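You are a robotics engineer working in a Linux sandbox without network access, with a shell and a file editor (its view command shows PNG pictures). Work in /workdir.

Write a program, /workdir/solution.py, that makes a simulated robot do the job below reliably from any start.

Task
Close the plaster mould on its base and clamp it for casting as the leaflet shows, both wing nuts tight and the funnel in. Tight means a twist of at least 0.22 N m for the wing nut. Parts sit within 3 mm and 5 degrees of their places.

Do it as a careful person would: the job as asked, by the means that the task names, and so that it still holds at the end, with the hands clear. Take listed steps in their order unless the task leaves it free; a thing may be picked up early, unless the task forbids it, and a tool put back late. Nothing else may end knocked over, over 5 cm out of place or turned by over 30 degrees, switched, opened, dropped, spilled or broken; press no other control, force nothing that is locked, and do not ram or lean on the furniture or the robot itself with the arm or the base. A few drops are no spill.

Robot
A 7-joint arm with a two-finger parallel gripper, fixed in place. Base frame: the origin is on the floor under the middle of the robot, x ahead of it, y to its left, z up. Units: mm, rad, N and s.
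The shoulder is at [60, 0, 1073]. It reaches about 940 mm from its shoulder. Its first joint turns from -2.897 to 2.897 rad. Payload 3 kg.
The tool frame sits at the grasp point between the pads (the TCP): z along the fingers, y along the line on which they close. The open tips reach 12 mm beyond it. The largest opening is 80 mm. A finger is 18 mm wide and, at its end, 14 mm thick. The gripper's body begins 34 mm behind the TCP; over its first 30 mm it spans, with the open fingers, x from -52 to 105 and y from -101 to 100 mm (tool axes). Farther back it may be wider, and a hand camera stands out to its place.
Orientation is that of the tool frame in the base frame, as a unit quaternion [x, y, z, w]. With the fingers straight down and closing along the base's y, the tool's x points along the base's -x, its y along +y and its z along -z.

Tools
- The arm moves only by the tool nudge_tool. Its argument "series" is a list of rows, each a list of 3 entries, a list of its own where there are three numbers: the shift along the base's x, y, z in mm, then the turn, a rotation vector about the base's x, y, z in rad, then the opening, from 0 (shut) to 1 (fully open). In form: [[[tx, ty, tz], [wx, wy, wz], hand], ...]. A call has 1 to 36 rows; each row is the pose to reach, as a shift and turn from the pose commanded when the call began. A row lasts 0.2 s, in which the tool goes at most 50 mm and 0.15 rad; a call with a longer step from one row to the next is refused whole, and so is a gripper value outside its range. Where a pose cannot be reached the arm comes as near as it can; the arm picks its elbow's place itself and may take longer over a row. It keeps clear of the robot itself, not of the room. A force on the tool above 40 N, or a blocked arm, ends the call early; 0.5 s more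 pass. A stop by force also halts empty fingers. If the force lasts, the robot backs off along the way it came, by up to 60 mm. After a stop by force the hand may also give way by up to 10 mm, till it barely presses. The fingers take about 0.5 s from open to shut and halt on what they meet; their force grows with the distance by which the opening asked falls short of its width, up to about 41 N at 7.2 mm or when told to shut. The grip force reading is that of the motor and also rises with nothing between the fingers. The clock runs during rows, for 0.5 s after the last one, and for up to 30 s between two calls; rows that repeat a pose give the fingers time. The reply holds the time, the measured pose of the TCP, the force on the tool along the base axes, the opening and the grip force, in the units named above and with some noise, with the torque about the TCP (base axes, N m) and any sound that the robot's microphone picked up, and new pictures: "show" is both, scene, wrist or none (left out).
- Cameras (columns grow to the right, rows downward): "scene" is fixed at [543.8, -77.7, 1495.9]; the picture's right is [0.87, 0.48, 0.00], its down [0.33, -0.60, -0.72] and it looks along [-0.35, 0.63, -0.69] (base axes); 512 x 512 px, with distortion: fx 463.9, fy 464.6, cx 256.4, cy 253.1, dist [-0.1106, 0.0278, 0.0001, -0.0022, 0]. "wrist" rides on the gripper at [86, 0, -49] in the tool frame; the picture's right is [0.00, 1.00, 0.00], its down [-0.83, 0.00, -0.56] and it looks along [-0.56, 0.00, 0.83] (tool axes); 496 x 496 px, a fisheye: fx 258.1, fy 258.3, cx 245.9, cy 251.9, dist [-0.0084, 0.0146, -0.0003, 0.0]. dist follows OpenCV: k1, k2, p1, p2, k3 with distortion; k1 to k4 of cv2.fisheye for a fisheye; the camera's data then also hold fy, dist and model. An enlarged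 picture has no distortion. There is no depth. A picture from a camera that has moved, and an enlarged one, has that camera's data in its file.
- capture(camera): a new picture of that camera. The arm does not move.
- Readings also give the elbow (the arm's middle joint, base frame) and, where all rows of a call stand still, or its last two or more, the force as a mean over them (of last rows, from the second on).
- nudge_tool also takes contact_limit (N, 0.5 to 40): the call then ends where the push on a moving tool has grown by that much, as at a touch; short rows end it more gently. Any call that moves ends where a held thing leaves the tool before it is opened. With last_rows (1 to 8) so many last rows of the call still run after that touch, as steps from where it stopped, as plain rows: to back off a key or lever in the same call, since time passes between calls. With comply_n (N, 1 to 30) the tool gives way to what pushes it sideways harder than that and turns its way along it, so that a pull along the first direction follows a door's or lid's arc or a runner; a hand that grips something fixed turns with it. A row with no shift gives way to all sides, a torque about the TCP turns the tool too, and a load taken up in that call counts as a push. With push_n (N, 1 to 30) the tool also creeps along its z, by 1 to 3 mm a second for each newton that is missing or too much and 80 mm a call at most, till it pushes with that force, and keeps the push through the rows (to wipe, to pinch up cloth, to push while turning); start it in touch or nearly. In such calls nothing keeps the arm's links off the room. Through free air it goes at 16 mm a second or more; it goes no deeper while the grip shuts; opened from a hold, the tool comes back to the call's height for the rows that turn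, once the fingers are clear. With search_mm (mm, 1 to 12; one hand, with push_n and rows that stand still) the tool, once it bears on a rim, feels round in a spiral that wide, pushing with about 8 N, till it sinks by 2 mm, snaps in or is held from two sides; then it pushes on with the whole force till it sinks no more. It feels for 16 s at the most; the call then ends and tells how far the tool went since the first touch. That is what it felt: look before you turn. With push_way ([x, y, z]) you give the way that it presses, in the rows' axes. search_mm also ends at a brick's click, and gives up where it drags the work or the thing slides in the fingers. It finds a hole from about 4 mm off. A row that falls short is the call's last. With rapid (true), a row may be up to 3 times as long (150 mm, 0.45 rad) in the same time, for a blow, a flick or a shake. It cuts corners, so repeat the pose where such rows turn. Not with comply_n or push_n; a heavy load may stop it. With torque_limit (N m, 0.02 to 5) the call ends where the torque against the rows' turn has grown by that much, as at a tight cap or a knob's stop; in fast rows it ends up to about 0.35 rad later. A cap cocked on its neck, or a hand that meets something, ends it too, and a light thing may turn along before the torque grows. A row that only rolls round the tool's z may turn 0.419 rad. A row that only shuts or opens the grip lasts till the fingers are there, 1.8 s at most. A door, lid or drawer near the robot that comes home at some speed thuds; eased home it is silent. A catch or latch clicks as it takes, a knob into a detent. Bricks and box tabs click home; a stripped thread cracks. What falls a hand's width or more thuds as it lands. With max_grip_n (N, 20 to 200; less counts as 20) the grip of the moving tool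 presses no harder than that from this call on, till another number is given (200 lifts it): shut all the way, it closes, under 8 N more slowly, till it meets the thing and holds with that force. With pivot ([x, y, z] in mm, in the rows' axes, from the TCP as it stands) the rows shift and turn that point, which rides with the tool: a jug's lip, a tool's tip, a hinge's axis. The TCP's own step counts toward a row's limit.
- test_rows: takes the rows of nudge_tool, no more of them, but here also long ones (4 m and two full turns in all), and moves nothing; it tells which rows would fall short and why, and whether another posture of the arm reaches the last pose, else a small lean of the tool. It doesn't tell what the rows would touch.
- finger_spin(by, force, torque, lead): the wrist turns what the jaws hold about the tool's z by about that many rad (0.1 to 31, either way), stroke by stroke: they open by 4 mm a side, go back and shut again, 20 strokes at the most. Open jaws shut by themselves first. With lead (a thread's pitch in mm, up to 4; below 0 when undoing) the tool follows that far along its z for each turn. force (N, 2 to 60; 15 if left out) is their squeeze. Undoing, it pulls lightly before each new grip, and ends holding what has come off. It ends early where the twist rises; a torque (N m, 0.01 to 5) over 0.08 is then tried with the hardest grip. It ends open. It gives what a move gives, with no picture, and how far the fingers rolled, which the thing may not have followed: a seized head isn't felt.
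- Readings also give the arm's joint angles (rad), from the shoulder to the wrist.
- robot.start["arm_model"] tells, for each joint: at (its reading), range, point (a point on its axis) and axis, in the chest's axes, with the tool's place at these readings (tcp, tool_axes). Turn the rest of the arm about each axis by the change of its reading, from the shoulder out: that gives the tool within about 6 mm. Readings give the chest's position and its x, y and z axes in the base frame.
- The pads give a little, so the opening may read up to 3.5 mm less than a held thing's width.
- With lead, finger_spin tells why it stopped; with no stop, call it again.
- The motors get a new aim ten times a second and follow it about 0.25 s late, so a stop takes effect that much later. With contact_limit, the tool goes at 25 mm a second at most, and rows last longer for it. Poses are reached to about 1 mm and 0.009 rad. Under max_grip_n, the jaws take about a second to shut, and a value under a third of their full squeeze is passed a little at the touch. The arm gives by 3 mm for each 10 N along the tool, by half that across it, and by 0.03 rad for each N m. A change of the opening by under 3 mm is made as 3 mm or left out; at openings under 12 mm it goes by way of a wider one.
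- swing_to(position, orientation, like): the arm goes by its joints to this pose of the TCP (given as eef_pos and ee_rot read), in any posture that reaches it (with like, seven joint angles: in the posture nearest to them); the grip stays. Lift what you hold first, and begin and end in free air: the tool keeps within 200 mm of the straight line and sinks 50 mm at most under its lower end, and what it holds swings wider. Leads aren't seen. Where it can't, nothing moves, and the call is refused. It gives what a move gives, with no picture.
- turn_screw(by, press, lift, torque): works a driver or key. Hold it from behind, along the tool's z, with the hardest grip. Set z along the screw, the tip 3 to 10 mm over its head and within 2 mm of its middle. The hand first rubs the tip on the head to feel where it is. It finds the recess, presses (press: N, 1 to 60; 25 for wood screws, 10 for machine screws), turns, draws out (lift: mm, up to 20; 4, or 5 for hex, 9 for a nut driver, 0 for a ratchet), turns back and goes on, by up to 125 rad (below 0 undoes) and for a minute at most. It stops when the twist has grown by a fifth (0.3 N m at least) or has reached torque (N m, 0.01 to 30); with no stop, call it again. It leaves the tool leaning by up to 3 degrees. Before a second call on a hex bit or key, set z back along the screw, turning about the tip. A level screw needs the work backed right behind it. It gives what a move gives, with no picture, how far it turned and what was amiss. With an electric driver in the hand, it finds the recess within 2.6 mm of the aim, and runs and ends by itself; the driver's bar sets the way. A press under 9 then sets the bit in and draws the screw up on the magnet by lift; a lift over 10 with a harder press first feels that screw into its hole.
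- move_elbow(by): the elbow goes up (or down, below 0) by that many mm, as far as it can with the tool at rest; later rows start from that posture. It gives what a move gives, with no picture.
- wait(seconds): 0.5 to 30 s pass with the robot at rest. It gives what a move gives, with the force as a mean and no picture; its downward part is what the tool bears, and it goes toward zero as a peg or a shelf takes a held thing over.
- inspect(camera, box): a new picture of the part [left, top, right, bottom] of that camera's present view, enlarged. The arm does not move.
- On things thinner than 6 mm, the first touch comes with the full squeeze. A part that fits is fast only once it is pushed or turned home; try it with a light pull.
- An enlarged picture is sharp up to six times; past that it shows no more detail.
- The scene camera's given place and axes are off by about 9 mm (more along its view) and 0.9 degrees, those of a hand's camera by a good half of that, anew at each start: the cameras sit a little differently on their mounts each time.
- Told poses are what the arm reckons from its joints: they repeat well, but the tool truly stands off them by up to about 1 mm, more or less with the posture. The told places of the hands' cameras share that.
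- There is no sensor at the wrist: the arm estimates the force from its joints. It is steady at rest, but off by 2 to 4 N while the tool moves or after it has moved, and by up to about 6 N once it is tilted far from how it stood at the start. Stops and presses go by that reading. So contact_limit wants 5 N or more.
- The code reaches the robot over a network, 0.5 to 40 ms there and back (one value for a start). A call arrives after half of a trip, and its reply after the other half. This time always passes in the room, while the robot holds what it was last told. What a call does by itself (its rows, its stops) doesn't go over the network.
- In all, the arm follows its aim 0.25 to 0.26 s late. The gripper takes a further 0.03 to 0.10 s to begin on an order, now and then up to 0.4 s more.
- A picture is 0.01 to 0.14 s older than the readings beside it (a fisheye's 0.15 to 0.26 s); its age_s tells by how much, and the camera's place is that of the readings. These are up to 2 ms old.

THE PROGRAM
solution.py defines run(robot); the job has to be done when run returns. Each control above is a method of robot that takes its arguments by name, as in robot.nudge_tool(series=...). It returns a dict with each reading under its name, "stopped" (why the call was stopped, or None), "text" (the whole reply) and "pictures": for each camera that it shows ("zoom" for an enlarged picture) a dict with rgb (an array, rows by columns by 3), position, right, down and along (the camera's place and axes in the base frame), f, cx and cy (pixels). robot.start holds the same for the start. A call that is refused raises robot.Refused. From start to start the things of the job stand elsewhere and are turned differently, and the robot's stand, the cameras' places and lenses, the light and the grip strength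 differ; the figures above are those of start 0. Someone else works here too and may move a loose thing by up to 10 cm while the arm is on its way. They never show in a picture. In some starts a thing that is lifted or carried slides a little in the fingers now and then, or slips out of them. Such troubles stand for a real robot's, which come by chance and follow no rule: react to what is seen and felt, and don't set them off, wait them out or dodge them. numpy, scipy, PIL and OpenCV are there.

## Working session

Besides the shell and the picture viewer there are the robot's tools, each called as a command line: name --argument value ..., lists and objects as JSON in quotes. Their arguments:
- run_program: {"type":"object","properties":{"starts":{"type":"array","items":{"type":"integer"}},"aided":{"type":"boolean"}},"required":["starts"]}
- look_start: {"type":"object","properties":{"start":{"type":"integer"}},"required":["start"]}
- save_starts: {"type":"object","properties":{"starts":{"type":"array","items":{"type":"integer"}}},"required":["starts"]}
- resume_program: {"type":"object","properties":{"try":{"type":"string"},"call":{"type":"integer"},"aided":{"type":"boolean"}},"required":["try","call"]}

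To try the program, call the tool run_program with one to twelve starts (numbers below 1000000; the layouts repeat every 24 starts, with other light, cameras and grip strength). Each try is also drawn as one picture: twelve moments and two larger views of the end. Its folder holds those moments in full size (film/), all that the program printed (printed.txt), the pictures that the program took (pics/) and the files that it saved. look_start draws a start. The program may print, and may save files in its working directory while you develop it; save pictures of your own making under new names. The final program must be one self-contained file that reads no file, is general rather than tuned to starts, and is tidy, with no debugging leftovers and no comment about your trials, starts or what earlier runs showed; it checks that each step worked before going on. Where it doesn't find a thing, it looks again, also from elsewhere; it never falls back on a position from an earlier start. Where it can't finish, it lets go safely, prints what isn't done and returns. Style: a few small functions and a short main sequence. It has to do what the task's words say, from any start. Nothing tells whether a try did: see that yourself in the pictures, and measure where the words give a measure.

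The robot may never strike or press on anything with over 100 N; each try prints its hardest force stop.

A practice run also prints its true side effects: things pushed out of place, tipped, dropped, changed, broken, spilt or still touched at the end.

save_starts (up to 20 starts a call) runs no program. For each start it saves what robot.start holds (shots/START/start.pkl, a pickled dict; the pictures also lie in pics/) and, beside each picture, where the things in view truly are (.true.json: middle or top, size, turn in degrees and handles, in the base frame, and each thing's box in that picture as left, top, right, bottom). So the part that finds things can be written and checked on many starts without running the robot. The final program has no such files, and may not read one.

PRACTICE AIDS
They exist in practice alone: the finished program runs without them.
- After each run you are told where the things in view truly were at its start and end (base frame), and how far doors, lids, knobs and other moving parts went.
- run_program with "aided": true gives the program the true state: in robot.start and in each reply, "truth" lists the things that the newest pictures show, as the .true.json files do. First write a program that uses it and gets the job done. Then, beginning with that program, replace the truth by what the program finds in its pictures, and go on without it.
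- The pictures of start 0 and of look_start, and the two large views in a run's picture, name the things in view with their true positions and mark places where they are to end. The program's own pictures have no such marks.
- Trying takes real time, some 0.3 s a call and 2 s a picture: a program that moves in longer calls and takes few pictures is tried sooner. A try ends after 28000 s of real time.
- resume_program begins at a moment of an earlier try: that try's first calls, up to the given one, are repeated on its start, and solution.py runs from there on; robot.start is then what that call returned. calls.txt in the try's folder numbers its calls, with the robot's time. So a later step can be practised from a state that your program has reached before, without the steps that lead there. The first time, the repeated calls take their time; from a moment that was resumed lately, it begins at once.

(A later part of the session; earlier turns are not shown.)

```bash
cd /workdir && sed -n 561,1080p solution.py
```

```text
            layers.append((level[top], fft.fft2(field[..., 0] + 1j * field[..., 1], size)))
        level = level[~top]
    for turn in turns:
        total = 0
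        for edges, spectrum in layers:
            stencil = np.zeros(size, np.complex64)
            x, y = np.rint(apply(pose(rz=turn), edges[:, :3])[:, :2] / cell).astype(int).T + rim
            np.add.at(stencil, (y, x), -((edges[:, 3] + 1j * edges[:, 4]) * np.exp(1j * turn)) ** 2)
            total = total + spectrum * fft.fft2(stencil).conj()
        scores.append(fft.ifft2(total).real[:2 * ny + 1, :2 * nx + 1])
    scores = np.array(scores)
    for _ in range(300):
        k, i, j = np.unravel_index(scores.argmax(), scores.shape)
        yield centre @ pose((j - nx) * cell, (i - ny) * cell, rz=turns[k]) @ lying
        scores[np.cos(turns - turns[k]) > 0.96, max(i - 3, 0):i + 4, max(j - 3, 0):j + 4] -= 1e3


def patches(view, kind, known):
    """Where the picture has the part's colour, apart from the known things that have it too."""
    tint = view.tinted(kind.colour)
    for thing in (thing for thing in known if thing.kind.colour is kind.colour or thing.kind is leaflet):
        P = apply(inv(view.camera) @ thing.pose, thing.kind.shape.skin)
        if view.shows(P).any():
            ahead = P[P[:, 2] > 0.3 * norm(P, axis=1)]
            cv2.fillConvexPoly(tint, cv2.convexHull(view.pixels(ahead).astype(np.int32)), 0)
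    return cv2.GaussianBlur(tint, (0, 0), 1.2)


def tumble(views, kind, centre, reach, known):
    """Yields poses turned anyhow, those first that lie best within the pictures' patches of the part's colour."""
    rng, tints = np.random.default_rng(0), [patches(view, kind, known) for view in views]

    def votes(points):
        seen = [apply(inv(view.camera), points) for view in views]
        total = sum(view.shows(P) * view.sample(tint, view.pixels(P)) for view, tint, P in zip(views, tints, seen))
        total *= points[..., 2] > TABLE - 1
        for thing in known:
            P = apply(inv(thing.pose), points)
            near = (total > 0) & (thing.kind.shape.depth_of_box(P) > 0)
            total[near] *= thing.kind.shape.depth(P[near]) < 1
        return total

    seeds = apply(centre, rng.uniform(-np.array(reach), reach, (600, 600, 3)))
    at = seeds.reshape(-1, 3)[np.argsort(-votes(seeds).ravel() - rng.random(360000))[:500]]
    body = np.vstack([rng.choice(kind.shape.core, 25), rng.choice(kind.shape.skin, 45)]) - kind.shape.middle
    body[25:] *= 0.96
    turns, scores = Rotation.random(len(at), random_state=0).as_matrix(), np.zeros(len(at))
    for size in np.geomspace(1, 0.06, 70):
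        new_turns = Rotation.from_rotvec(rng.normal(0, 0.8 * size, at.shape)).as_matrix() @ turns
        new_at = at + rng.normal(0, 0.25 * kind.shape.radius * size, at.shape)
        new_scores = votes(new_at[:, None] + body @ new_turns.transpose(0, 2, 1)).mean(1)
        better = new_scores > scores
        turns[better], at[better], scores[better] = new_turns[better], new_at[better], new_scores[better]
    for i in np.argsort(-scores):
        yield pose(*at[i], *Rotation.from_matrix(turns[i]).as_rotvec()) @ pose(*-kind.shape.middle)


LEVEL = 4, 4, 0.01, 1e-4, 1e-4, 0.08


def refine(views, kind, guess, spread=LEVEL, reaches=None):
    """Fits a pose near a guess; returns it with a score, from 0 to 1, for its edges and its colour."""
    x, support = fit([(v, kind.shape, lambda x, v=v: inv(v.camera) @ nudged(guess, x[:3], x[3:])) for v in views],
                     spread, reaches or np.geomspace(spread[0] + 1.5, 1.2, 4))
    found, tints, seen = nudged(guess, x[:3], x[3:]), [0.7] * 5, 0
    for view in views:
        T = inv(view.camera) @ found
        core = view.uncovered(kind.shape.core, T)
        seen += len(view.visible_edges(kind.shape, T))
        if len(core):
            tints.extend(view.sample(view.tinted(kind.colour), view.pixels(apply(T, core))[None])[0])
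    return found, support * min(1, 1.4 * np.mean(tints)) * min(1, 6 * seen / len(kind.shape.creases))


# ---------------------------------------------------------------- the arm

class Arm:
    def __init__(self, robot):
        self.robot = robot
        self.note(robot.start)
        self.aim, self.opening = self.pose, min(robot.start["gripper_width"], 80)
        self.shoulder = np.add(robot.start["chest position"], robot.start["arm_model"]["point"][1])

    def note(self, reply):
        self.width, self.joints, self.stop = reply["gripper_width"], reply["joint angles"], reply.get("stopped") or ""
        self.pose, self.settled = pose(*reply["eef_pos"], *Rotation.from_quat(reply["ee_rot"]).as_rotvec()), False

    def settle(self):
        """Lets the hand come to rest after a move, since a picture is a little older than the readings beside it."""
        if not self.settled:
            self.note(self.robot.wait(seconds=0.5))
            self.settled = True

    def bearing(self, T):
        return np.arctan2(*(T[:2, 3] - self.shoulder[:2])[::-1])

    def twist(self, T):
        """How far the hand, if set upright, is turned from 'camera towards the robot'."""
        return (heading(righted(T, up=-1)) - self.bearing(T) - 45 * DEG) % (2 * np.pi) - 135 * DEG

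    def posture(self, T, swing=0.0):
        """The reach to spare and the forearm's direction in the tool's axes, with the elbow swung aside by an angle."""
        forearm = to_shoulder = (self.shoulder - T[:3, 3]) @ T[:3, :3] + 207 * Z
        for _ in range(3):
            chord = to_shoulder - 88 * unit(forearm * [1, 1, 0])
            span, chord = norm(chord), unit(chord)
            slope = np.arccos(min(1, (span ** 2 + 393 ** 2 - 327 ** 2) / (2 * 393 * span))) + 0.21
            aside = unit(np.cross(chord, T[2, :3]))
            outward = np.sin(swing) * aside - np.cos(swing) * np.cross(chord, aside)
            forearm = np.cos(slope) * chord + np.sin(slope) * outward
        return 712 - span, forearm

    def leeway(self, T, swing=0.0):
        """The reach (mm) and the twist (degrees) that the arm has to spare."""
        spare, (x, y, _) = self.posture(T, swing)
        twist, added = self.twist(T) / DEG - 45, wrapped(np.arctan2(y, x) - self.twist(T)) / DEG
        return spare, min(151 - abs(twist + added), 163 - abs(twist), 70 - abs(added))

    def strain(self, T):
        """0 for an easy pose, more near the limits of reach and twist, infinite beyond them."""
        spare, slack = self.leeway(T)
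        return np.inf if min(spare, slack) < 0 else max(0, 3 - spare / 8) + max(0, 3 - slack / 5)

    def wrist(self, T, swing):
        x, y, z = self.posture(T, swing)[1]
        return T @ pose(rz=np.arctan2(y, x)) @ pose(88, 0, -207, ry=-np.arcsin(z))

    def joints_for(self, T, swing):
        """The joint angles that bring the tool to this pose, with the elbow swung aside by an angle."""
        model, forearm = self.robot.start["arm_model"], self.wrist(T, swing)[:3, 0]
        start = pose(*model["tcp"], *Rotation.from_matrix(np.transpose(model["tool_axes"])).as_rotvec())

        def misses(angles):
            links = [pose(*self.robot.start["chest position"])]
            for turn, point, axis in zip(angles - model["at"], np.array(model["point"]), np.array(model["axis"])):
                links.append(links[-1] @ pose(*point, *turn * axis) @ pose(*-point))
            off = inv(T) @ links[-1] @ start
            return np.r_[off[:3, 3] / 100, turn_of(off), links[4][:3, :3] @ model["axis"][4] + forearm]

        return least_squares(misses, self.joints).x

    def within_reach(self, T):
        """The pose, drawn in towards the shoulder if need be."""
        return pose(*unit((self.shoulder - T[:3, 3]) * [1, 1, 0]) * 1.2 * max(0, 4 - self.posture(T)[0])) @ T

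    def path(self, start, end, step=40, turn_step=0.13):
        """Poses along a straight line, turning the way that the wrist allows."""
        swing = self.bearing(end) + self.twist(end) - self.bearing(start) - self.twist(start)
        lean, shift = turn_of(pose(rz=-swing) @ end @ inv(start)), end[:3, 3] - start[:3, 3]
        n = int(max(norm(shift) / step, (abs(swing) + norm(lean)) / turn_step)) + 1
        return [nudged(nudged(start, turn=s * lean), s * shift, (0, 0, s * swing)) for s in np.arange(1, n + 1) / n]

    def follow(self, poses, **limits):
        """Moves through the poses; tells whether it got to the last one."""
        for leg in (poses[i:i + 36] for i in range(0, len(poses), 36)):
            hand = float(self.opening) / 80
            rows = [[(T - self.aim)[:3, 3].tolist(), turn_of(T @ inv(self.aim)).tolist(), hand] for T in leg]
            self.note(self.robot.nudge_tool(series=rows, **limits))
            if not self.stop and np.greater(apart(self.pose, leg[-1]), (8, 4)).any():
                self.stop = "the arm fell short"
            if not self.arrived(leg[-1]):
                return False
        return True

    def arrived(self, aim):
        self.aim = self.pose if self.stop else aim
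        if "left the tool" in self.stop and not self.opening:
            raise Trouble("the part slipped out of the fingers")
        return not self.stop

    def set_elbow(self, swing):
        """Raises the elbow, or swings it aside by an angle; the latter needs free air round the hand."""
        if swing:
            self.note(self.robot.swing_to(position=self.aim[:3, 3].tolist(),
                                          orientation=Rotation.from_matrix(self.aim[:3, :3]).as_quat().tolist(),
                                          like=self.joints_for(self.aim, swing).tolist()))
        else:
            self.note(self.robot.move_elbow(by=200))
        return self.arrived(self.aim)

    def move(self, target, step=40, **limits):
        """A straight move. Open fingers that brush past a thing may report it as lost; the move then goes on."""
        for _ in range(3):
            if self.follow(self.path(self.aim, target, step) + [target], **limits):
                return True
            if "left the tool" not in self.stop:
                break
        return False

    def go(self, target, step=10, **limits):
        """A short, exact move: it makes up for how far the tool now stands off its aim."""
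        return self.move(target @ inv(self.pose) @ self.aim, step, **limits)

    def rise(self, height, step=20, **limits):
        return self.move(self.within_reach(pose(z=height) @ self.aim), step, **limits)

    def jaws(self, opening):
        """Opens or shuts the fingers; the hand may give way to a part that they turn, but its aim stays."""
        self.opening = opening
        self.note(self.robot.nudge_tool(series=[[[0, 0, 0], [0, 0, 0], float(opening) / 80]] * 3))
        self.arrived(self.aim)


# ---------------------------------------------------------------- what is where

SURE, CERTAIN = 0.45, 0.62
RAISED, ADRIFT = (-0.25, 0.25), (-0.85, 0.85)  # how far the elbow may stand aside
FINE = 7, 5, 3, 2, 1.2, 0.8
CLOSE = 3, 3, 1, 0.003, 0.003, 0.06
ROUGH = 8, 8, 12, 0.02, 0.02, 0.08
LOOSE = 4, 4, 4, 0.15, 0.15, 0.15


class Thing:
    """A part that has been found. Its place is its pose on its carrier, or on the table if there is none.

    Its step is the one it has served for, and its stops are the spots where it has been put down.
    """

    def __init__(self, kind, where):
        self.kind, self.carrier, self.place, self.step, self.stops = kind, None, where, None, []

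    @property
    def pose(self):
        return self.carrier.pose @ self.place if self.carrier else self.place

    @property
    def middle(self):
        return apply(self.pose, self.kind.shape.middle)

    @property
    def upright(self):
        return tilt(self.pose) < 6 * DEG

    def put(self, where, carrier=None):
        self.carrier, self.place = carrier, inv(carrier.pose) @ where if carrier else where

    @contextmanager
    def supposed_at(self, where):
        before = self.carrier, self.place
        self.put(where)
        yield
        self.carrier, self.place = before

    def corners(self, margin=0):
        low, high = self.kind.shape.low - margin, self.kind.shape.high + margin
        return apply(self.pose, [np.where([i & 1, i & 2, i & 4], high, low) for i in range(8)])


class Cell:
    """The arm, its camera and the things round it. Snags are poses that the hand could not get to."""

    def __init__(self, robot):
        self.robot, self.arm, self.lens = robot, Arm(robot), robot.start["pictures"]["wrist"]
        self.mount = self.told_mount = inv(self.arm.pose) @ told_pose(self.lens)
        self.things, self.snags, self.base, self.white, self.last_seen = [], [], None, None, None

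    def all(self, kind):
        return [thing for thing in self.things if thing.kind is kind]

    def loose(self):
        return [thing for thing in self.things if thing.kind.grips and not thing.step]

    def held(self):
        return [thing for thing in self.things if thing.carrier is self.arm]

    def bodies(self, *skipped):
        return [(thing.kind.shape, thing.pose) for thing in self.things if thing not in skipped]

    def lose(self, thing):
        """Forgets where the thing is, so that it will be looked for."""
        self.last_seen = thing.middle
        self.things.remove(thing)

    def look(self, points=None):
        """A picture from the hand; enlarged to the points, if they are given."""
        self.arm.settle()
        if points is None:
            picture = self.robot.capture(camera="wrist")["pictures"]["wrist"]
        else:
            pixels = np.clip(project(self.lens, apply(inv(self.arm.pose @ self.mount), points)), 60, 440)
            middle, size = (pixels.max(0) + pixels.min(0)) / 2, np.clip(np.ptp(pixels, axis=0).max() / 2 + 12, 42, 130)
            middle = np.clip(middle, size + 20, 476 - size)
            picture = self.robot.inspect(camera="wrist", box=[int(n) for n in (*middle - size, *middle + size)])
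            picture = picture["pictures"]["zoom"]
        tool = told_pose(picture) @ inv(self.told_mount)
        tool[:3, 3] = self.arm.pose[:3, 3]
        self.arm.pose = tool
        self.white = colour_cast(picture) if self.base is None else self.white
        return View(picture, tool @ self.mount, self.white, tool, self.arm.width)

    def seeing(self, views, *skipped):
        for view in views:
            view.blockers = view.hand + self.bodies(*skipped)
        return views

    def best_fit(self, views, kind, guesses, spread=LEVEL, skipped=(), count=8):
        """The best pose, with its score, that the first guesses lead to; none may lie inside another thing."""
        core = kind.shape.core[kind.shape.core[:, 2] > 0] if kind is funnel else kind.shape.core

        def free(T):
            return all(np.mean(shape.depth(apply(inv(where) @ T, core)) > 1.5) < 0.04
                       for shape, where in self.bodies(*skipped))

        fits = [refine(self.seeing(views, *skipped), kind, T, spread) for T in islice(filter(free, guesses), count)]
        return max((f for f in fits if free(f[0])), key=lambda f: f[1], default=(None, 0))

    def spot(self, views, kind, centre, reach, spread=LEVEL, skipped=(), least=SURE):
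        """The pose of a part of this kind that stands near the centre, or None."""
        found, score = self.best_fit(views, kind, search(views, kind, centre, reach), spread, skipped)
        return found if score > least else None

    def measure(self, views, thing, spread=CLOSE):
        """Corrects the pose of an upright thing that has hardly moved; tells whether the pictures bear it out."""
        found, score = refine(self.seeing(views, thing), thing.kind, righted(thing.pose), spread, FINE)
        if score > SURE:
            thing.put(found, thing.carrier)
        return score > SURE

    def room(self, tool, opening, skipped=(), load=(), swings=RAISED):
        """The least gap between the hand, with its load, and anything else."""
        hand = [(PALM, tool), (CAMERA, tool)] + [(WRIST, self.arm.wrist(tool, swing)) for swing in swings]
        hand += [(shape, tool @ held) for shape, held in load]
        above_table = min(lowest(*part) for part in hand) - TABLE
        hand.append((fingers(round(opening)), pose(z=5) @ tool))
        return min([above_table] + [gap(*part, *body) for part in hand for body in self.bodies(*skipped)])

    def travel(self, target, swing=0.0):
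        """Goes across to the target with the hand not far from upright, rising as far as it takes to leave room.

        The elbow drifts on the way; it is set again before the wrist comes down among the things.
        """
        arm, held = self.arm, self.held()
        load, opening = [(thing.kind.shape, thing.place) for thing in held], max(arm.width, arm.opening)
        height, step = (arm.aim[2, 3], 30) if held else (max(arm.aim[2, 3], target[2, 3]), 40)
        height = max(height, TABLE + 300) if swing else height
        stations, poses = [arm.aim, righted(arm.aim, 25 * DEG, -1), righted(target, 25 * DEG, -1), target], [arm.aim]
        if apart(arm.aim, target)[1] < 20:
            stations = [arm.aim, target]

        def lifted(T):
            return arm.within_reach(pose(z=height - T[2, 3]) @ T)

        for T in (T for leg in zip(stations, stations[1:]) for T in arm.path(*leg, step - 8)):
            while height < TABLE + 380 and self.room(lifted(T), opening, held, load, ADRIFT) < 12:
                height += 15
            for corner in lifted(poses[-1]), lifted(T):
                if max(apart(poses[-1], corner)) > 0.01:
                    poses += arm.path(poses[-1], corner, step, 0.14)
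        across, down = poses[1:], arm.path(poses[-1], target, step) + [target]
        low = swing or min(lowest(WRIST, arm.wrist(target, drift)) for drift in ADRIFT) < TABLE + 280
        if not (arm.follow(across) and arm.set_elbow(swing) and arm.follow(down) if low else arm.follow(across + down)):
            self.snags.append(target)
            raise Trouble(f"the arm did not get through ({arm.stop})")


# ---------------------------------------------------------------- finding things

STOCK = (leaflet, 1), (bar, 1), (rest, 1), (half, 2), (yoke, 2), (collar, 1), (plug, 1), (funnel, 1), (nut, 2)
LOOKOUTS = [tool_at((x, y, z), towards * DEG) for x, y, z, towards in (
    (0, -30, 300, -90), (-250, -40, 280, -90), (250, -40, 280, -90), (-150, 70, 290, 180), (150, 70, 290, 0),
    (-200, 60, 240, -90), (200, 60, 240, -90), (0, 40, 260, 0), (-200, -90, 220, 0), (200, -90, 220, 180))]


def level_pose(point, towards, z=TABLE + SLAB):
    return pose(point[0], point[1], z, rz=towards)


def views_from(cell, lookouts, points=None):
    for lookout in lookouts:
        if cell.arm.strain(lookout) < np.inf:
            cell.travel(lookout)
            yield cell.look(points)


def find_base(cell):
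    """Looks for the base in the scene picture and from above; its y axis is to point away from the robot."""
    arm, scene = cell.arm, cell.robot.start["pictures"]["scene"]

    def facing(T):
        return level_pose(T[:, 3], heading(T) + np.pi * (T[:2, 1] @ (T[:2, 3] - arm.shoulder[:2]) < 0))

    cell.things, cell.base, scene = [], None, View(scene, told_pose(scene), colour_cast(scene))
    guesses = (T for T in search([scene], base, level_pose(arm.shoulder, 0), (800, 800))
               if 450 < norm(T[:2, 3] - arm.shoulder[:2]) < 800)
    guess, _ = cell.best_fit([scene], base, guesses, ROUGH, count=25)
    around = [level_pose(arm.shoulder, turn * DEG) @ pose(y=580) for turn in (-45, -10, -80)]
    for centre in around if guess is None else [facing(guess)] + around:
        # The hand may stand beside the robot's own post, so it goes across before it rises.
        arm.move(pose(*centre[:2, 3] - arm.aim[:2, 3]) @ arm.aim)
        cell.travel(centre @ LOOKOUTS[0])
        views = [cell.look()]
        found, score = max((cell.best_fit(views, base, search(views, base, centre @ pose(z=z), (280, 250)), ROUGH)
                            for z in (0, -8, 8, -16, 16)), key=lambda fitted: fitted[1])
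        if score > SURE:
            cell.base = Thing(base, facing(found))
            cell.things.append(cell.base)
            return
    raise Trouble("the base was not found")


def fit_pads(view, mount):
    """The three best places for the camera on the hand, by how well the finger pads are seen where they are."""
    shifts, chosen = product(range(-15, 16, 5), range(-15, 16, 5), range(-21, 22, 7)), []
    fits = [(*fit([(view, PADS, lambda x: inv(pose(*x) @ start))], [4] * 3, (6, 4, 3, 2, 1)), start)
            for start in (mount @ pose(*shift) for shift in shifts)]
    for x, _, start in sorted(fits, key=lambda fitted: 0.002 * apart(fitted[2], mount)[0] - fitted[1]):
        if len(chosen) < 3 and all(apart(pose(*x) @ start, other)[0] > 4 for other in chosen):
            chosen.append(pose(*x) @ start)
    return chosen


def fit_mount(pad_view, views, mount, slab):
    """Fits the camera's pose on the hand together with that of the base; returns a score and both poses."""
    spread = [2, 2, 3, 0.01, 0.01, 0.01, 6, 6, 2, 0.02, 0.01] + [0.8, 0.8, 0.8, 0.002, 0.002, 0.002] * len(views)
    for reaches in (16, 12, 9, 6, 4), (8, 5, 3, 2, 1.2), (2, 1.2, 0.8, 0.6):
        links = [(pad_view, PADS, lambda x: inv(mount @ pose(*x[:6])) @ pose(*mount[:3, 3] * x[10]))]
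        for i, view in enumerate(views):
            view.camera = view.tool @ mount
            links.append((view, BASE, lambda x, tool=view.tool, i=11 + 6 * i: inv(
                tool @ pose(*x[i:i + 6]) @ mount @ pose(*x[:6])) @ slab @ pose(*x[6:9], rz=x[9])))
        x, support = fit(links, spread, reaches)
        mount, slab = mount @ pose(*x[:6]), slab @ pose(*x[6:9], rz=x[9])
    return support, mount, slab


def calibrate(cell):
    """Finds how the camera sits on the hand, from the finger pads and from the base seen from four sides."""
    cell.arm.jaws(40)
    pad_view = cell.look(apply(cell.arm.pose, [[0, -34, 3], [0, 34, 3]]))
    pad_view.blockers, cell.arm.opening = [], 20
    sides = [cell.base.pose @ tool_at((0, 0, 60), towards * DEG, pitch * DEG) @ pose(50, 0, -165)
             for towards, pitch in ((-150, 10), (-90, -20), (0, 15), (80, 0))]
    views = list(views_from(cell, sides, cell.base.corners()))
    best = 0, cell.mount, cell.base.pose
    for mount, x, y in product(fit_pads(pad_view, cell.mount), (0, -9, 9), (0, -9, 9)):
        if best[0] < 0.74:
            slab = pad_view.tool @ mount @ inv(pad_view.camera) @ cell.base.pose
            fitted = fit_mount(pad_view, views, mount, level_pose(slab[:, 3], heading(slab)) @ pose(x, y))
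            best = max(best, fitted, key=lambda fitted: fitted[0])
    support, cell.mount, cell.base.place = best
    if support < CERTAIN:
        raise Trouble("the pictures of the base do not agree")


def survey(cell):
    """Looks from more and more places for the things as they are set out, on the table and on the rest."""
    views, table = [], cell.base.pose @ pose(z=-SLAB)
    for view in views_from(cell, [cell.base.pose @ lookout for lookout in LOOKOUTS]):
        views.append(view)
        for kind, count in STOCK if len(views) >= 3 else ():
            if kind in (nut, funnel):
                grounds = [(holder.pose @ pose(z=REST_TOP), (80, 16), LEVEL, [holder]) for holder in cell.all(rest)]
            elif kind is leaflet:
                grounds = [(table @ pose(y=320), (130, 100), LEVEL, (), 0.35)]
            else:
                grounds = [(table, (420, 260))]
            for ground in grounds * (count - len(cell.all(kind))):
                found = cell.spot(views, kind, *ground)
                if found is not None:
                    cell.things.append(Thing(kind, found))
        if len(cell.things) > sum(count for _, count in STOCK):
            break
    cell.last_seen = table[:3, 3]


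def vantages(cell, point, heights):
    """Three poses of the hand from which the camera sees the point from different sides, as freely as may be."""
    arm, ring, options = cell.arm, point + 12 * np.array([X, -X, Y, -Y]), []
    for towards in np.arange(0, 360, 30) * DEG:
        poses = [arm.within_reach(tool_at(point, towards) @ pose(15, 0, -height)) for height in heights]
        for T in [T for T in poses if arm.strain(T) < np.inf and cell.room(T, 60) > 15][:1]:
            eye = (T @ cell.mount)[:3, 3]
            hidden = [shape.hides(apply(inv(where), eye), apply(inv(where), ring)) for shape, where in cell.bodies()]
            options.append((np.any(hidden, axis=0).mean(), towards, T))
    chosen = []
    for _ in range(3):
        chosen += sorted(options, key=lambda o: o[0] + sum(max(0, np.cos(o[1] - c[1])) for c in chosen))[:1]
    return sorted((T for *_, T in chosen), key=arm.twist)


def refind_base(cell):
    """Measures the base from three sides; it may have been pushed or turned, with all that stands on it."""
    before, fits = cell.base.pose, []
    views = list(views_from(cell, vantages(cell, cell.base.middle, (200, 260))))
    for guess in [before, *islice(search(views, base, before, (120, 120)), 12)] if views else []:
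        with cell.base.supposed_at(guess @ pose(rz=np.pi * (apart(guess, before)[1] > 90))):
            fits.append(refine(cell.seeing(views, cell.base), base, cell.base.pose, CLOSE, FINE))
    found, score = max(fits, key=lambda fitted: fitted[1], default=(None, 0))
    if score < SURE:
        raise Trouble("the base is not seen")
    cell.base.put(found)
    return views


def fit_anyhow(cell, views, kind, centre, reach):
    """Poses and scores, the best first, for a part within reach of the centre that may have come to lie in any way."""
    grounds = [nudged(centre, (0, 0, z - centre[2, 3])) for z in TABLE + np.array([0, SLAB, REST_TOP, SLAB + 105])
               if abs(z - centre[2, 3]) < reach[2] + kind.shape.radius]
    ways = [None] + [pose(rx=rx * DEG, ry=ry * DEG) for rx, ry in kind.falls]
    sources = [(search(views, kind, ground, reach[:2], way), 4) for ground in grounds for way in ways]
    sources.append(([cell.base.pose @ step.place for step in STEPS if step.kind is kind], 2))
    if kind.colour is not WHITE:
        sources.append((tumble(views, kind, centre, reach, cell.things), 30))
    fits = [cell.best_fit(views, kind, guesses, LOOSE, count=count) for guesses, count in sources]
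    return sorted((f for f in fits if f[1]), key=lambda f: 0.1 * (tilt(f[0]) > 120 * DEG) - f[1])


def suspects(cell, views, kind, centre, reach):
    """Up to three different poses that far pictures suggest for a part: by its edges if white, else by its colour."""
    chosen = []
    for T in ((T for T, _ in fit_anyhow(cell, views, kind, centre, reach)) if kind.colour is WHITE
              else tumble(views, kind, centre, reach, cell.things)):
        if len(chosen) < 3 and all(norm(Thing(kind, T).middle - other.middle) > 35 for other in chosen):
            chosen.append(Thing(kind, T))
    return chosen


def sightings(cell, kind):
    """Yields poses and scores for a part that has got away: first round where it was last seen, then anywhere."""
```

```bash
cd /workdir && sed -n 1081,1597p solution.py
```

```text
    near, towards = np.append(cell.last_seen[:2], TABLE + 10), heading(cell.base.pose)
    for point, reach, lookouts in ((near, (160, 160, 100), vantages(cell, near, (250, 300))),
                                   (cell.base.middle, (420, 240, 100), [cell.base.pose @ T for T in LOOKOUTS[:7]])):
        centre = level_pose(point, towards, TABLE + 90)
        for thing in suspects(cell, list(views_from(cell, lookouts)), kind, centre, reach):
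            views = list(views_from(cell, vantages(cell, thing.middle, (120, 170, 220, 280)), thing.corners(12)))
            if views:
                yield from fit_anyhow(cell, views, kind, pose(*thing.middle), [15 + kind.shape.radius / 2] * 3)


def seek(cell, kind):
    """Takes the first sighting of a lost part that is certain, or else the best one."""
    found, best = None, SURE
    for T, score in sightings(cell, kind):
        if score > best:
            found, best = T, score
        if score > CERTAIN:
            break
    if found is None:
        raise Trouble(f"the {kind.name} is not found")
    if kind in (bar, collar) and tilt(found) > np.pi / 2:
        found = found @ pose(z=kind.shape.high[2], rx=np.pi)
    cell.things.append(Thing(kind, pose(z=max(0, TABLE - lowest(kind.shape, found))) @ found))


# ---------------------------------------------------------------- choosing grips

def over_table(tool):
    return min(lowest(PALM, tool), lowest(CAMERA, tool)) - TABLE


def way_in(cell, tool, opening, skipped, least, swings=RAISED):
    """The hand's room, up to 10, at a pose and on its way there; no more is measured once it is under the least."""
    room = min(10, over_table(tool))
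    for back in 0, 20, 42:
        if room > least:
            room = min(room, cell.room(tool @ pose(z=back / tool[2, 2]), opening, skipped, (), swings))
    return room


def snagged(cell, tool):
    return sum(np.less(apart(tool, T), (70, 25)).all() for T in cell.snags)


def ease(cell, tool, opening, skipped):
    """Up to 10 for a pose of the hand that has room and that the arm reaches; else minus infinity."""
    strain = cell.arm.strain(tool) if tool[2, 2] < -0.3 else np.inf
    room = way_in(cell, tool, opening, skipped, 2) if strain < np.inf else 0
    return room - strain - 9 * snagged(cell, tool) if room > 2 else -np.inf


def odd_pinch(cell, thing):
    """The best of many more ways to hold a thing that lies far off or in a tight corner; None if none has room."""
    rng, choices = np.random.default_rng(0), list(product(thing.kind.waists, (1, -1)))
    low, high = np.array([[-40, 0, -0.8, -0.2, -22, -17, 0, -0.9], [62, 1, 0.8, 0.2, 22, 17, 11, 0.9]])
    best = [(-np.inf, 0, (low + high) / 2, None) for _ in choices]
    for size in np.geomspace(1, 0.03, 24):
        hopeful = sorted(range(len(choices)), key=lambda i: -best[i][0])[:int(4 + 1.5 * size * len(choices))]
        for i in islice(cycle(hopeful), 300):
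            x = np.clip(best[i][2] + size * (high - low) * rng.normal(0, 0.4, 8) * (rng.random(8) < 0.6), low, high)
            grip = pinch(thing.kind, thing.pose, *choices[i], *x[:7])
            hold = min(bite(thing.kind.shape, grip.tool @ pose(rx=tip), grip.width) for tip in (0, x[3])) if grip else 0
            if hold > 0.07:
                tool, grip = thing.pose @ grip.start, grip._replace(swing=x[7])
                room = min(np.add(cell.arm.leeway(tool, grip.swing), (5, 0)))
                cost = (grip.cost + abs(grip.swing)) / 2 + 0.6 / hold + 4 * snagged(cell, tool)
                if room - cost > best[i][0]:
                    room = min(room, way_in(cell, tool, grip.opening, [thing], best[i][0] + cost, [grip.swing]))
                    best[i] = max(best[i], (room - cost, room, x, grip), key=lambda rated: rated[0])
    return max((rated for rated in best if rated[1] > 1), key=lambda rated: rated[0], default=[None])[-1]


def any_grips(thing):
    kind = thing.kind
    return [*kind.grips, *kind.rough_grips] if thing.upright else pinches(kind, tuple(thing.pose[2, :3].round(2)))


def open_grips(cell, thing, *skipped):
    """The grips that the hand can get to, if the skipped things were not there."""
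    return (grip for grip in any_grips(thing)
            if ease(cell, thing.pose @ grip.start, grip.opening, (thing, *skipped)) > -np.inf)


def can_take(cell, thing, *skipped):
    return any(open_grips(cell, thing, *skipped))


def boxed_in(cell, thing, goal):
    """The loose things that the hand could no longer take if this one were at the goal."""
    with thing.supposed_at(goal):
        return [other for other in cell.loose() if other is not thing and norm(other.middle - thing.middle) < 280
                and not can_take(cell, other) and can_take(cell, other, thing)]


def choose_grip(cell, thing, grips, goals, beside=(), accept=None):
    """The merit, the grip and the goal that leave the hand most room, where it takes the thing and where it lets go."""
    known, best = {}, (-np.inf, None, None)

    def merit(tool, opening):
        key = (tool.round(2) + 0.0).tobytes(), opening
        if key not in known:
            known[key] = ease(cell, tool, opening, (thing, *beside))
        return known[key]

    for grip in sorted(grips, key=lambda grip: grip.cost):
        if 20 - grip.cost <= best[0]:
            break
        here = merit(thing.pose @ grip.start, grip.opening) - grip.cost
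        for goal in goals:
            if here + 10 > best[0]:
                total = here + merit(goal @ grip.tool, grip.width + 7)
                if total > best[0] and (accept is None or accept(grip, goal)):
                    best = total, grip, goal
    return best


def plan(cell, thing):
    """The best way to take the thing straight to the next place for its kind; a nut needs the wrist wound back."""
    kind = thing.kind
    step = next(step for step in steps_left(cell) if step.kind is kind)
    alike = [0] if kind is half else [0, 180] if kind in (yoke, bar) else ROUND
    direct = kind.grips if thing.upright else any_grips(thing) if kind is funnel else []
    return choose_grip(cell, thing, direct, [cell.base.pose @ step.place @ pose(rz=turn * DEG) for turn in alike],
                       [other for other in cell.all(half) if other.step and kind is half],
                       lambda grip, goal: kind is not nut or cell.arm.twist(goal @ grip.tool) > 150 * DEG)


def free_spots(cell, thing):
    """Some spots of the bare table, near and roomy ones first; a thing that has to be turned up needs more room."""
    table, shape = righted(cell.base.pose) @ pose(z=-SLAB), thing.kind.shape
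    others = np.vstack([apply(where, other.skin)[:, :2] for other, where in cell.bodies(thing)])
    spots, chosen, shunned = [], [], thing.stops + [T[:3, 3] for T in cell.snags]
    for x, y in product(range(-320, 321, 20), range(-120, 141, 20)):
        spot = apply(table, (x, y, 0))
        room = norm(others - spot[:2], axis=1).min() - norm((shape.high - shape.low)[:2]) / 2
        if abs(x) > 100 and room > 6 and 380 < norm(spot[:2] - cell.arm.shoulder[:2]) < (760 if thing.upright else 720):
            spots.append((norm(spot[:2] - thing.middle[:2]) - 4 * min(room, 50 if thing.upright else 130), spot))
    for _, spot in sorted(spots, key=lambda rated: rated[0]):
        if len(chosen) < 6 and all(norm(spot[:2] - other[:2]) > 70 for other in chosen + shunned):
            chosen.append(spot)
    return chosen


def laid(shape, way, spot):
    """The shape's poses on a spot, lying this way, at all headings."""
    return [pose(*spot, rz=turn * DEG) @ stood(shape, way) for turn in range(0, 360, 30)]


def turned_up(thing):
    """Ways to let go of a fallen thing that are a step nearer to upright."""
    if tilt(thing.pose) > 150 * DEG:
        return [thing.pose @ pose(ry=turn * DEG) for turn in (90, -90, 80, -80)]
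    return [righted(thing.pose, share * thing.kind.rocks * DEG) for share in (0, 0.5, 1) if thing.kind.rocks]


def next_move(cell, thing, ways, spots):
    """A grip and a goal that lay the thing in one of the ways on one of the spots, so that the work can go on; or None.

    A fallen thing may be let go a little over the table, which leaves the hand more room to turn it.
    """
    kind, verdicts, foresight, fall = thing.kind, {}, iter([True] * 36), 0 if thing.upright else 7

    def leads_on(_, goal):
        if goal.tobytes() not in verdicts:
            settles = tilt(goal) < (kind.rocks + 1) * DEG
            with thing.supposed_at(pose(*spot - Z) @ stood(kind.shape, righted(goal) if settles else goal)):
                verdict = plan(cell, thing)[0] > (10 if settles else 0) and not boxed_in(cell, thing, thing.pose)
                if not verdict and not settles and next(foresight, False):
                    verdict = next_move(cell, thing, turned_up(thing), [spot])
            verdicts[goal.tobytes()] = verdict
        return verdicts[goal.tobytes()]

    grips_here = list(open_grips(cell, thing))
    for way, spot in product(ways, spots):
        _, grip, goal = choose_grip(cell, thing, grips_here, laid(kind.shape, way, spot + fall * Z), accept=leads_on)
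        if grip:
            return grip, goal
    return None


# ---------------------------------------------------------------- taking and setting

IN_HAND = 2.5, 0.6, 2.5, 0.015, 0.06, 0.006
ASKEW = 4, 3, 4, 0.15, 0.15, 0.15
SETTLED = 2, 2, 2, 0.03, 0.03, 0.05
EMPTY = 2


def sight(cell, thing, reach, spread=CLOSE):
    """The pose at which a new picture shows the thing, within this reach of where it was; or None."""
    kind, before, view = thing.kind, thing.pose, cell.look(thing.corners() if reach < 30 else None)
    guesses = [before, *islice(search([view], kind, before, (reach, reach)), 30 if thing.upright else 0)]
    found, score = cell.best_fit([view], kind, guesses, spread, [thing])
    if score < SURE or score < CERTAIN and apart(found, before)[0] > 2:
        return sight(cell, thing, 130, LEVEL) if reach < 30 and thing.upright else None
    return found @ pose(rz=np.pi) if apart(found, before)[1] > 90 and kind is not half else found


def locate(cell, thing):
    """Looks twice at a loose thing; tells whether it lies still, about where it was."""
    before, first, second = thing.pose, sight(cell, thing, 15), sight(cell, thing, 15)
    if second is None:
        cell.lose(thing)
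        raise Trouble(f"the {thing.kind.name} is not where it was")
    thing.put(second)
    return first is not None and apart(first, second)[0] < 2 and np.less(apart(second, before), (8, 10)).all()


def clearance(thing, tool):
    """The step back along the tool that brings the fingertips over the thing."""
    return pose(z=(apply(thing.pose, thing.kind.shape.skin)[:, 2].max() + 19 - tool[2, 3]) / tool[2, 2])


def pick_up(cell, thing, grip):
    """Takes the thing; tells False, and leaves it, if it is no longer where it was."""
    arm, name, hold = cell.arm, thing.kind.name, grip.start
    arm.opening, back = grip.opening, clearance(thing, thing.pose @ hold)
    cell.travel(arm.within_reach(pose(z=28) @ thing.pose @ hold @ back), grip.swing)
    if not locate(cell, thing):
        return False
    arm.go(thing.pose @ hold @ back)
    if arm.go(thing.pose @ hold, 4, contact_limit=8) or apart(arm.pose, thing.pose @ hold)[0] < 2.5:
        arm.jaws(0)
        if abs(arm.width - grip.width) < 3 or hold is not grip.tool and arm.width > 5:
            thing.carrier, thing.place = arm, inv(grip.tool)
            if arm.rise(32 if thing.kind is funnel else 20, 5, contact_limit=22):
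                return True
            thing.put(thing.pose)
        arm.jaws(grip.opening)
    cell.snags.append(arm.aim)
    arm.move(arm.within_reach(arm.aim @ back), 10)
    cell.lose(thing)
    raise Trouble(f"the {name} was not taken up")


def measure_grasp(cell, views, thing):
    """Corrects where the thing sits in the fingers, also if it has slid or swung; tells whether it is seen there."""
    best = 0, None
    for spread, slide, swing in product((IN_HAND, ASKEW), (0, 9, 18), (0, 0.2, -0.2)):
        guess = pose(z=slide, ry=swing) @ thing.place
        x, support = fit([(view, thing.kind.shape, lambda x: inv(cell.mount) @ pose(*x) @ guess)
                          for view in cell.seeing(views, thing)], spread, (8, 5, 3, 2, 1.2, 0.8))
        best = max(best, (support - 0.06 * (spread is ASKEW), pose(*x) @ guess), key=lambda fitted: fitted[0])
        if best[0] > 0.75:
            break
    seen = best[0] > SURE and cell.arm.width > EMPTY
    thing.place = best[1] if seen else thing.place
    return seen


def lower(arm, tool, press):
    """Presses the load down at this pose of the tool; tells whether it got there."""
    arm.go(pose(z=-2 - 0.3 * press) @ tool, 2.5, contact_limit=press)
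    return arm.pose[2, 3] - tool[2, 3] < 2 and arm.width > EMPTY


def let_go(cell, thing, play, carrier=None):
    """Opens the fingers and draws them back over the thing; from under a yoke's bridge they first come out level."""
    arm = cell.arm
    arm.move(arm.pose)
    thing.put(thing.pose, carrier)
    arm.jaws(min(80, arm.width + play))
    if thing.kind is yoke and tilt(arm.pose, -1) > 40 * DEG:
        arm.move(nudged(arm.aim, -24 * unit(arm.aim[:3, 2] * [1, 1, 0])), 6)
    back = arm.within_reach(arm.aim @ clearance(thing, arm.pose))
    arm.move(back, 6)
    arm.rise(26, 14)


def put_down(cell, thing, goal):
    """Sets the held thing on the table; one that may have rocked or rolled is then looked for."""
    cell.travel(pose(z=18) @ goal @ inv(thing.place))
    seen = measure_grasp(cell, [cell.look(), cell.look(thing.corners())], thing)
    tool = goal @ inv(thing.place)
    cell.arm.go(pose(z=-min(15, over_table(tool) - 2)) @ tool, 2.5, contact_limit=10)
    let_go(cell, thing, 14)
    thing.put(pose(*thing.pose[:2, 3] - goal[:2, 3]) @ goal)
    if not seen or tilt(goal) > 2 * DEG or lowest(thing.kind.shape, goal) > TABLE + 3:
        cell.lose(thing)


def free_hand(cell):
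    """Puts down what the hand still holds; what has slipped out of it is to be looked for."""
    arm = cell.arm

    def roominess(goal):
        return round(ease(cell, goal @ inv(thing.place), arm.width + 14, [thing]), -1)

    for thing in cell.held():
        arm.jaws(0)
        if arm.width < EMPTY:
            cell.lose(thing)
            arm.rise(30)
        else:
            arm.rise(40, 5, contact_limit=15)
            ways = righted(thing.pose), thing.pose, righted(arm.pose, up=-1) @ thing.place
            goals = [goal for way, spot in product(ways, free_spots(cell, thing)[:3])
                     for goal in laid(thing.kind.shape, way, spot)]
            if not goals:
                raise Trouble(f"there is no free spot for the {thing.kind.name}")
            put_down(cell, thing, max(goals, key=roominess))
    return True


def fetch(cell, thing):
    """Moves a loose thing to a free spot, as near upright as the hand can set it; tells whether there was a way."""
    ways = [righted(thing.pose)] if thing.upright else turned_up(thing) + [thing.pose]
    move = next_move(cell, thing, ways, free_spots(cell, thing)) if len(thing.stops) < 3 else None
    if move and pick_up(cell, thing, move[0]):
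        put_down(cell, thing, move[1])
        thing.stops.append(thing.middle)
    return move is not None


def move_off(cell, thing):
    thing.stops.append(thing.middle)
    return fetch(cell, thing)


def fish_out(cell, thing):
    """Takes a thing in whatever way the hand has room for, and puts it down in the open; tells whether it could."""
    grip = odd_pinch(cell, thing) if len(thing.stops) < 4 else None
    if grip and pick_up(cell, thing, grip):
        free_hand(cell)
        thing.stops.append(thing.middle)
    return grip is not None


def make_way(cell, thing):
    """For a thing that cannot be fetched: moves a neighbour out of the hand's way, or fishes it out."""
    near = sorted(cell.loose(), key=lambda other: norm(other.middle - thing.middle))[1:]
    near = [other for other in near if other.kind is not funnel and norm(other.middle - thing.middle) < 220]
    in_the_way = [] if can_take(cell, thing) else [other for other in near if can_take(cell, thing, other)]
    if not (any(move_off(cell, other) for other in in_the_way) or fish_out(cell, thing)
            or any(move_off(cell, other) for other in near)):
        cell.lose(thing)
        raise Trouble(f"there is no way to take the {thing.kind.name}")


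# ---------------------------------------------------------------- the steps of the leaflet

def steps_left(cell):
    return [step for step in STEPS if not any(thing.step is step for thing in cell.things)]


def sits(cell, thing, step):
    """Whether the thing is in the step's place; a nut may be anywhere on the thread of its stud."""
    kind, off = thing.kind, inv(cell.base.pose @ step.place) @ thing.pose
    shift = apply(off, kind.shape.middle) - kind.shape.middle
    if kind is nut:
        return norm(shift[:2]) < 3 and -11 < shift[2] < 2.5 and tilt(off) < 9 * DEG
    turn = 0 if len(kind.turns) == 1 else wrapped(heading(off), 2 * np.pi if kind is half else np.pi)
    return norm(shift) < 2.7 and max(tilt(off), abs(turn)) < 3.5 * DEG


def on_base(cell, thing):
    return (abs(apply(inv(cell.base.pose), thing.middle)[:2]) < BASE.high[:2] + 15).all()


def hover(cell, thing, step, place):
    """Holds the thing near its place, and measures it and the base in the same pictures."""
    taken, tool = thing.place, cell.base.pose @ step.hover @ place @ inv(thing.place)
    cell.travel(nudged(tool, step.stand_off * unit(tool[:3, 0] * [1, 1, 0])))
    target = apply(cell.base.pose @ place @ inv(thing.pose), thing.corners())
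    views = [cell.look(), cell.look(np.vstack([thing.corners(), target]))]
    if not measure_grasp(cell, views, thing) or apart(thing.place, taken)[1] > 18:
        raise Trouble(f"the {thing.kind.name} does not sit well in the fingers")
    if not cell.measure(views, cell.base):
        free_hand(cell)
        refind_base(cell)
        raise Trouble("the base was not seen where it had been")


def seat(cell, thing, step, place):
    """Presses the thing home and sees that it has stayed level; a half slides the last bit sideways to the plug."""
    arm = cell.arm
    for _ in range(3):
        hover(cell, thing, step, place)
        tool = cell.base.pose @ place @ inv(thing.place)
        if step.kind is half:
            arm.go(pose(*cell.base.pose[:3, 1] * 8 * np.sign(step.hover[1, 3])) @ pose(z=2) @ tool)
            arm.go(pose(z=1) @ tool, 1.5, contact_limit=6)
        else:
            arm.go(pose(z=step.hover[2, 3] - 7) @ tool)
        if lower(arm, tool, 6 if step.kind is nut else 12):
            if not measure_grasp(cell, [cell.look(thing.corners())], thing) or tilt(thing.pose) < 4.5 * DEG:
                return
        arm.rise(max(5, tool[2, 3] + step.hover[2, 3] - arm.aim[2, 3]), 5, contact_limit=15)
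    raise Trouble(f"the {step.name} does not go down")


def start_thread(arm, thing):
    """Turns the held nut about its stud as far as the wrist allows, pressing lightly."""
    axis, angle = righted(thing.pose), arm.twist(arm.aim) + 95 * DEG
    arm.follow([axis @ pose(z=-1.6 * s, rz=-angle * s) @ inv(axis) @ arm.aim
                for s in np.linspace(0, 1, int(angle / 0.14) + 2)[1:]], torque_limit=0.3)
    thing.place = pose(z=-0.6) @ thing.place


def tighten(cell, thing):
    """Drives the wings round with the open fingers till the twist stops them twice; False if the nut never sinks."""
    arm, stops, lag = cell.arm, 0, 48 * DEG
    arm.opening = 26
    for stroke in range(24):
        fork = max((tool_at((0, 0, 19), towards) for towards in (0, np.pi)),
                   key=lambda T: (arm.strain(thing.pose @ T) < 2.5, arm.twist(thing.pose @ T)))
        cell.travel(pose(z=30) @ righted(thing.pose) @ fork)
        if not cell.measure([cell.look(thing.corners())], thing, (1, 1, 2, 0.02, 0.02, 0.15)):
            cell.lose(thing)
            raise Trouble("the wing nut is not seen on its stud")
        if stops >= 2 and thing.place[2, 3] < BAR_TOP + 1.5:
            return True
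        if stroke >= 7 and thing.place[2, 3] > NUT_START - 1.5:
            return False
        start = righted(thing.pose) @ fork
        if arm.go(start, 5, contact_limit=8):
            arm.move(arm.aim @ pose(rz=min(np.pi + lag, arm.twist(start) + 98 * DEG)), torque_limit=0.4)
            stops = stops + 1 if "torque" in arm.stop else 0
            turned = max(0, arm.twist(start) - arm.twist(arm.pose) - lag)
            thing.place = thing.place @ pose(z=-THREAD * turned / (2 * np.pi), rz=-turned)
            arm.move(arm.aim @ pose(rz=-0.25))
        arm.rise(30, 15)
    raise Trouble("the wing nut does not get tight")


def bring(cell, things, step):
    """Takes one of the things to the step's place, or does what has to come before that."""
    plans = {thing: plan(cell, thing) for thing in things}
    thing = max(things, key=lambda thing: plans[thing][0] + 100 * on_base(cell, thing))
    _, grip, goal = plans[thing]
    if any(fetch(cell, other) for other in things
           if not plans[other][1] and (not grip or step.kind is half or on_base(cell, other))):
        return
    if not grip:
        return make_way(cell, thing)
    place = inv(cell.base.pose) @ goal
    if any(fetch(cell, other) for other in boxed_in(cell, thing, goal)) or not pick_up(cell, thing, grip):
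        return
    seat(cell, thing, step, place)
    if step.kind is nut:
        start_thread(cell.arm, thing)
    let_go(cell, thing, 3.5 if step is STEPS[2] else 8, cell.base)
    views = [cell.look(), cell.look(thing.corners())]
    if not (cell.measure(views, cell.base) and cell.measure(views, thing, SETTLED) and sits(cell, thing, step)):
        cell.lose(thing)
        raise Trouble(f"the {step.name} is not seen in its place")


def recover(cell, kind):
    """Finds a lost part. If it fell near the mould, it may have pushed the base, or a half or yoke on it."""
    cell.arm.opening = 70
    views = refind_base(cell) if norm(cell.last_seen[:2] - cell.base.middle[:2]) < 150 else []
    seek(cell, kind)
    exposed = {half: half, yoke: yoke, collar: yoke, bar: yoke}.get(kind) if views else None
    for thing in cell.all(exposed):
        if thing.step and not (cell.measure(views, thing, SETTLED) and sits(cell, thing, thing.step)):
            cell.lose(thing)
            raise Trouble(f"the {thing.step.name} is no longer seen in its place")


def advance(cell):
    """Does the next thing that the job needs; tells whether all is done."""
    free_hand(cell)
    for kind, count in STOCK:
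        while kind.grips and len(cell.all(kind)) < count:
            recover(cell, kind)
    step = steps_left(cell)[0]
    things = [thing for thing in cell.loose() if thing.kind is step.kind]
    for thing in (thing for thing in things if sits(cell, thing, step)):
        thing.put(thing.pose, cell.base)
        if step.kind is not nut or all(tighten(cell, each) for each in [thing] + [n for n in cell.all(nut) if n.step]):
            thing.step = step
            return not steps_left(cell)
    strays = [thing for thing in cell.loose() if thing not in things and on_base(cell, thing)]
    if not any(fetch(cell, thing) or fish_out(cell, thing) for thing in strays):
        bring(cell, things, step)
    return False


def take_stock(cell):
    find_base(cell)
    calibrate(cell)
    survey(cell)
    return True


def stand_clear(cell):
    """Lifts the hand away. A thing that could not be taken to a free spot is first set down right below."""
    for thing in cell.held():
        cell.arm.rise(TABLE - lowest(thing.kind.shape, thing.pose), 5, contact_limit=8)
        let_go(cell, thing, 14)
    cell.arm.rise(max(0, TABLE + 300 - cell.arm.pose[2, 3]))
    return True


def persist(action, cell, troubles):
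    """Repeats an action till it tells that it is done, or has met with so many troubles."""
    for _ in range(70):
        try:
            if action(cell):
                return True
        except (Trouble, cell.robot.Refused) as trouble:
            print(f"Trouble: {trouble}.")
            troubles -= 1
            if not troubles:
                break
    return False


def run(robot):
    cell = Cell(robot)
    if persist(take_stock, cell, 3):
        persist(advance, cell, 12)
    persist(free_hand, cell, 2)
    persist(stand_clear, cell, 2)
    left = [step.name for step in steps_left(cell)]
    print("Not done: " + ", ".join(left) if left else "The mould is closed and clamped, and the funnel is in.")
```

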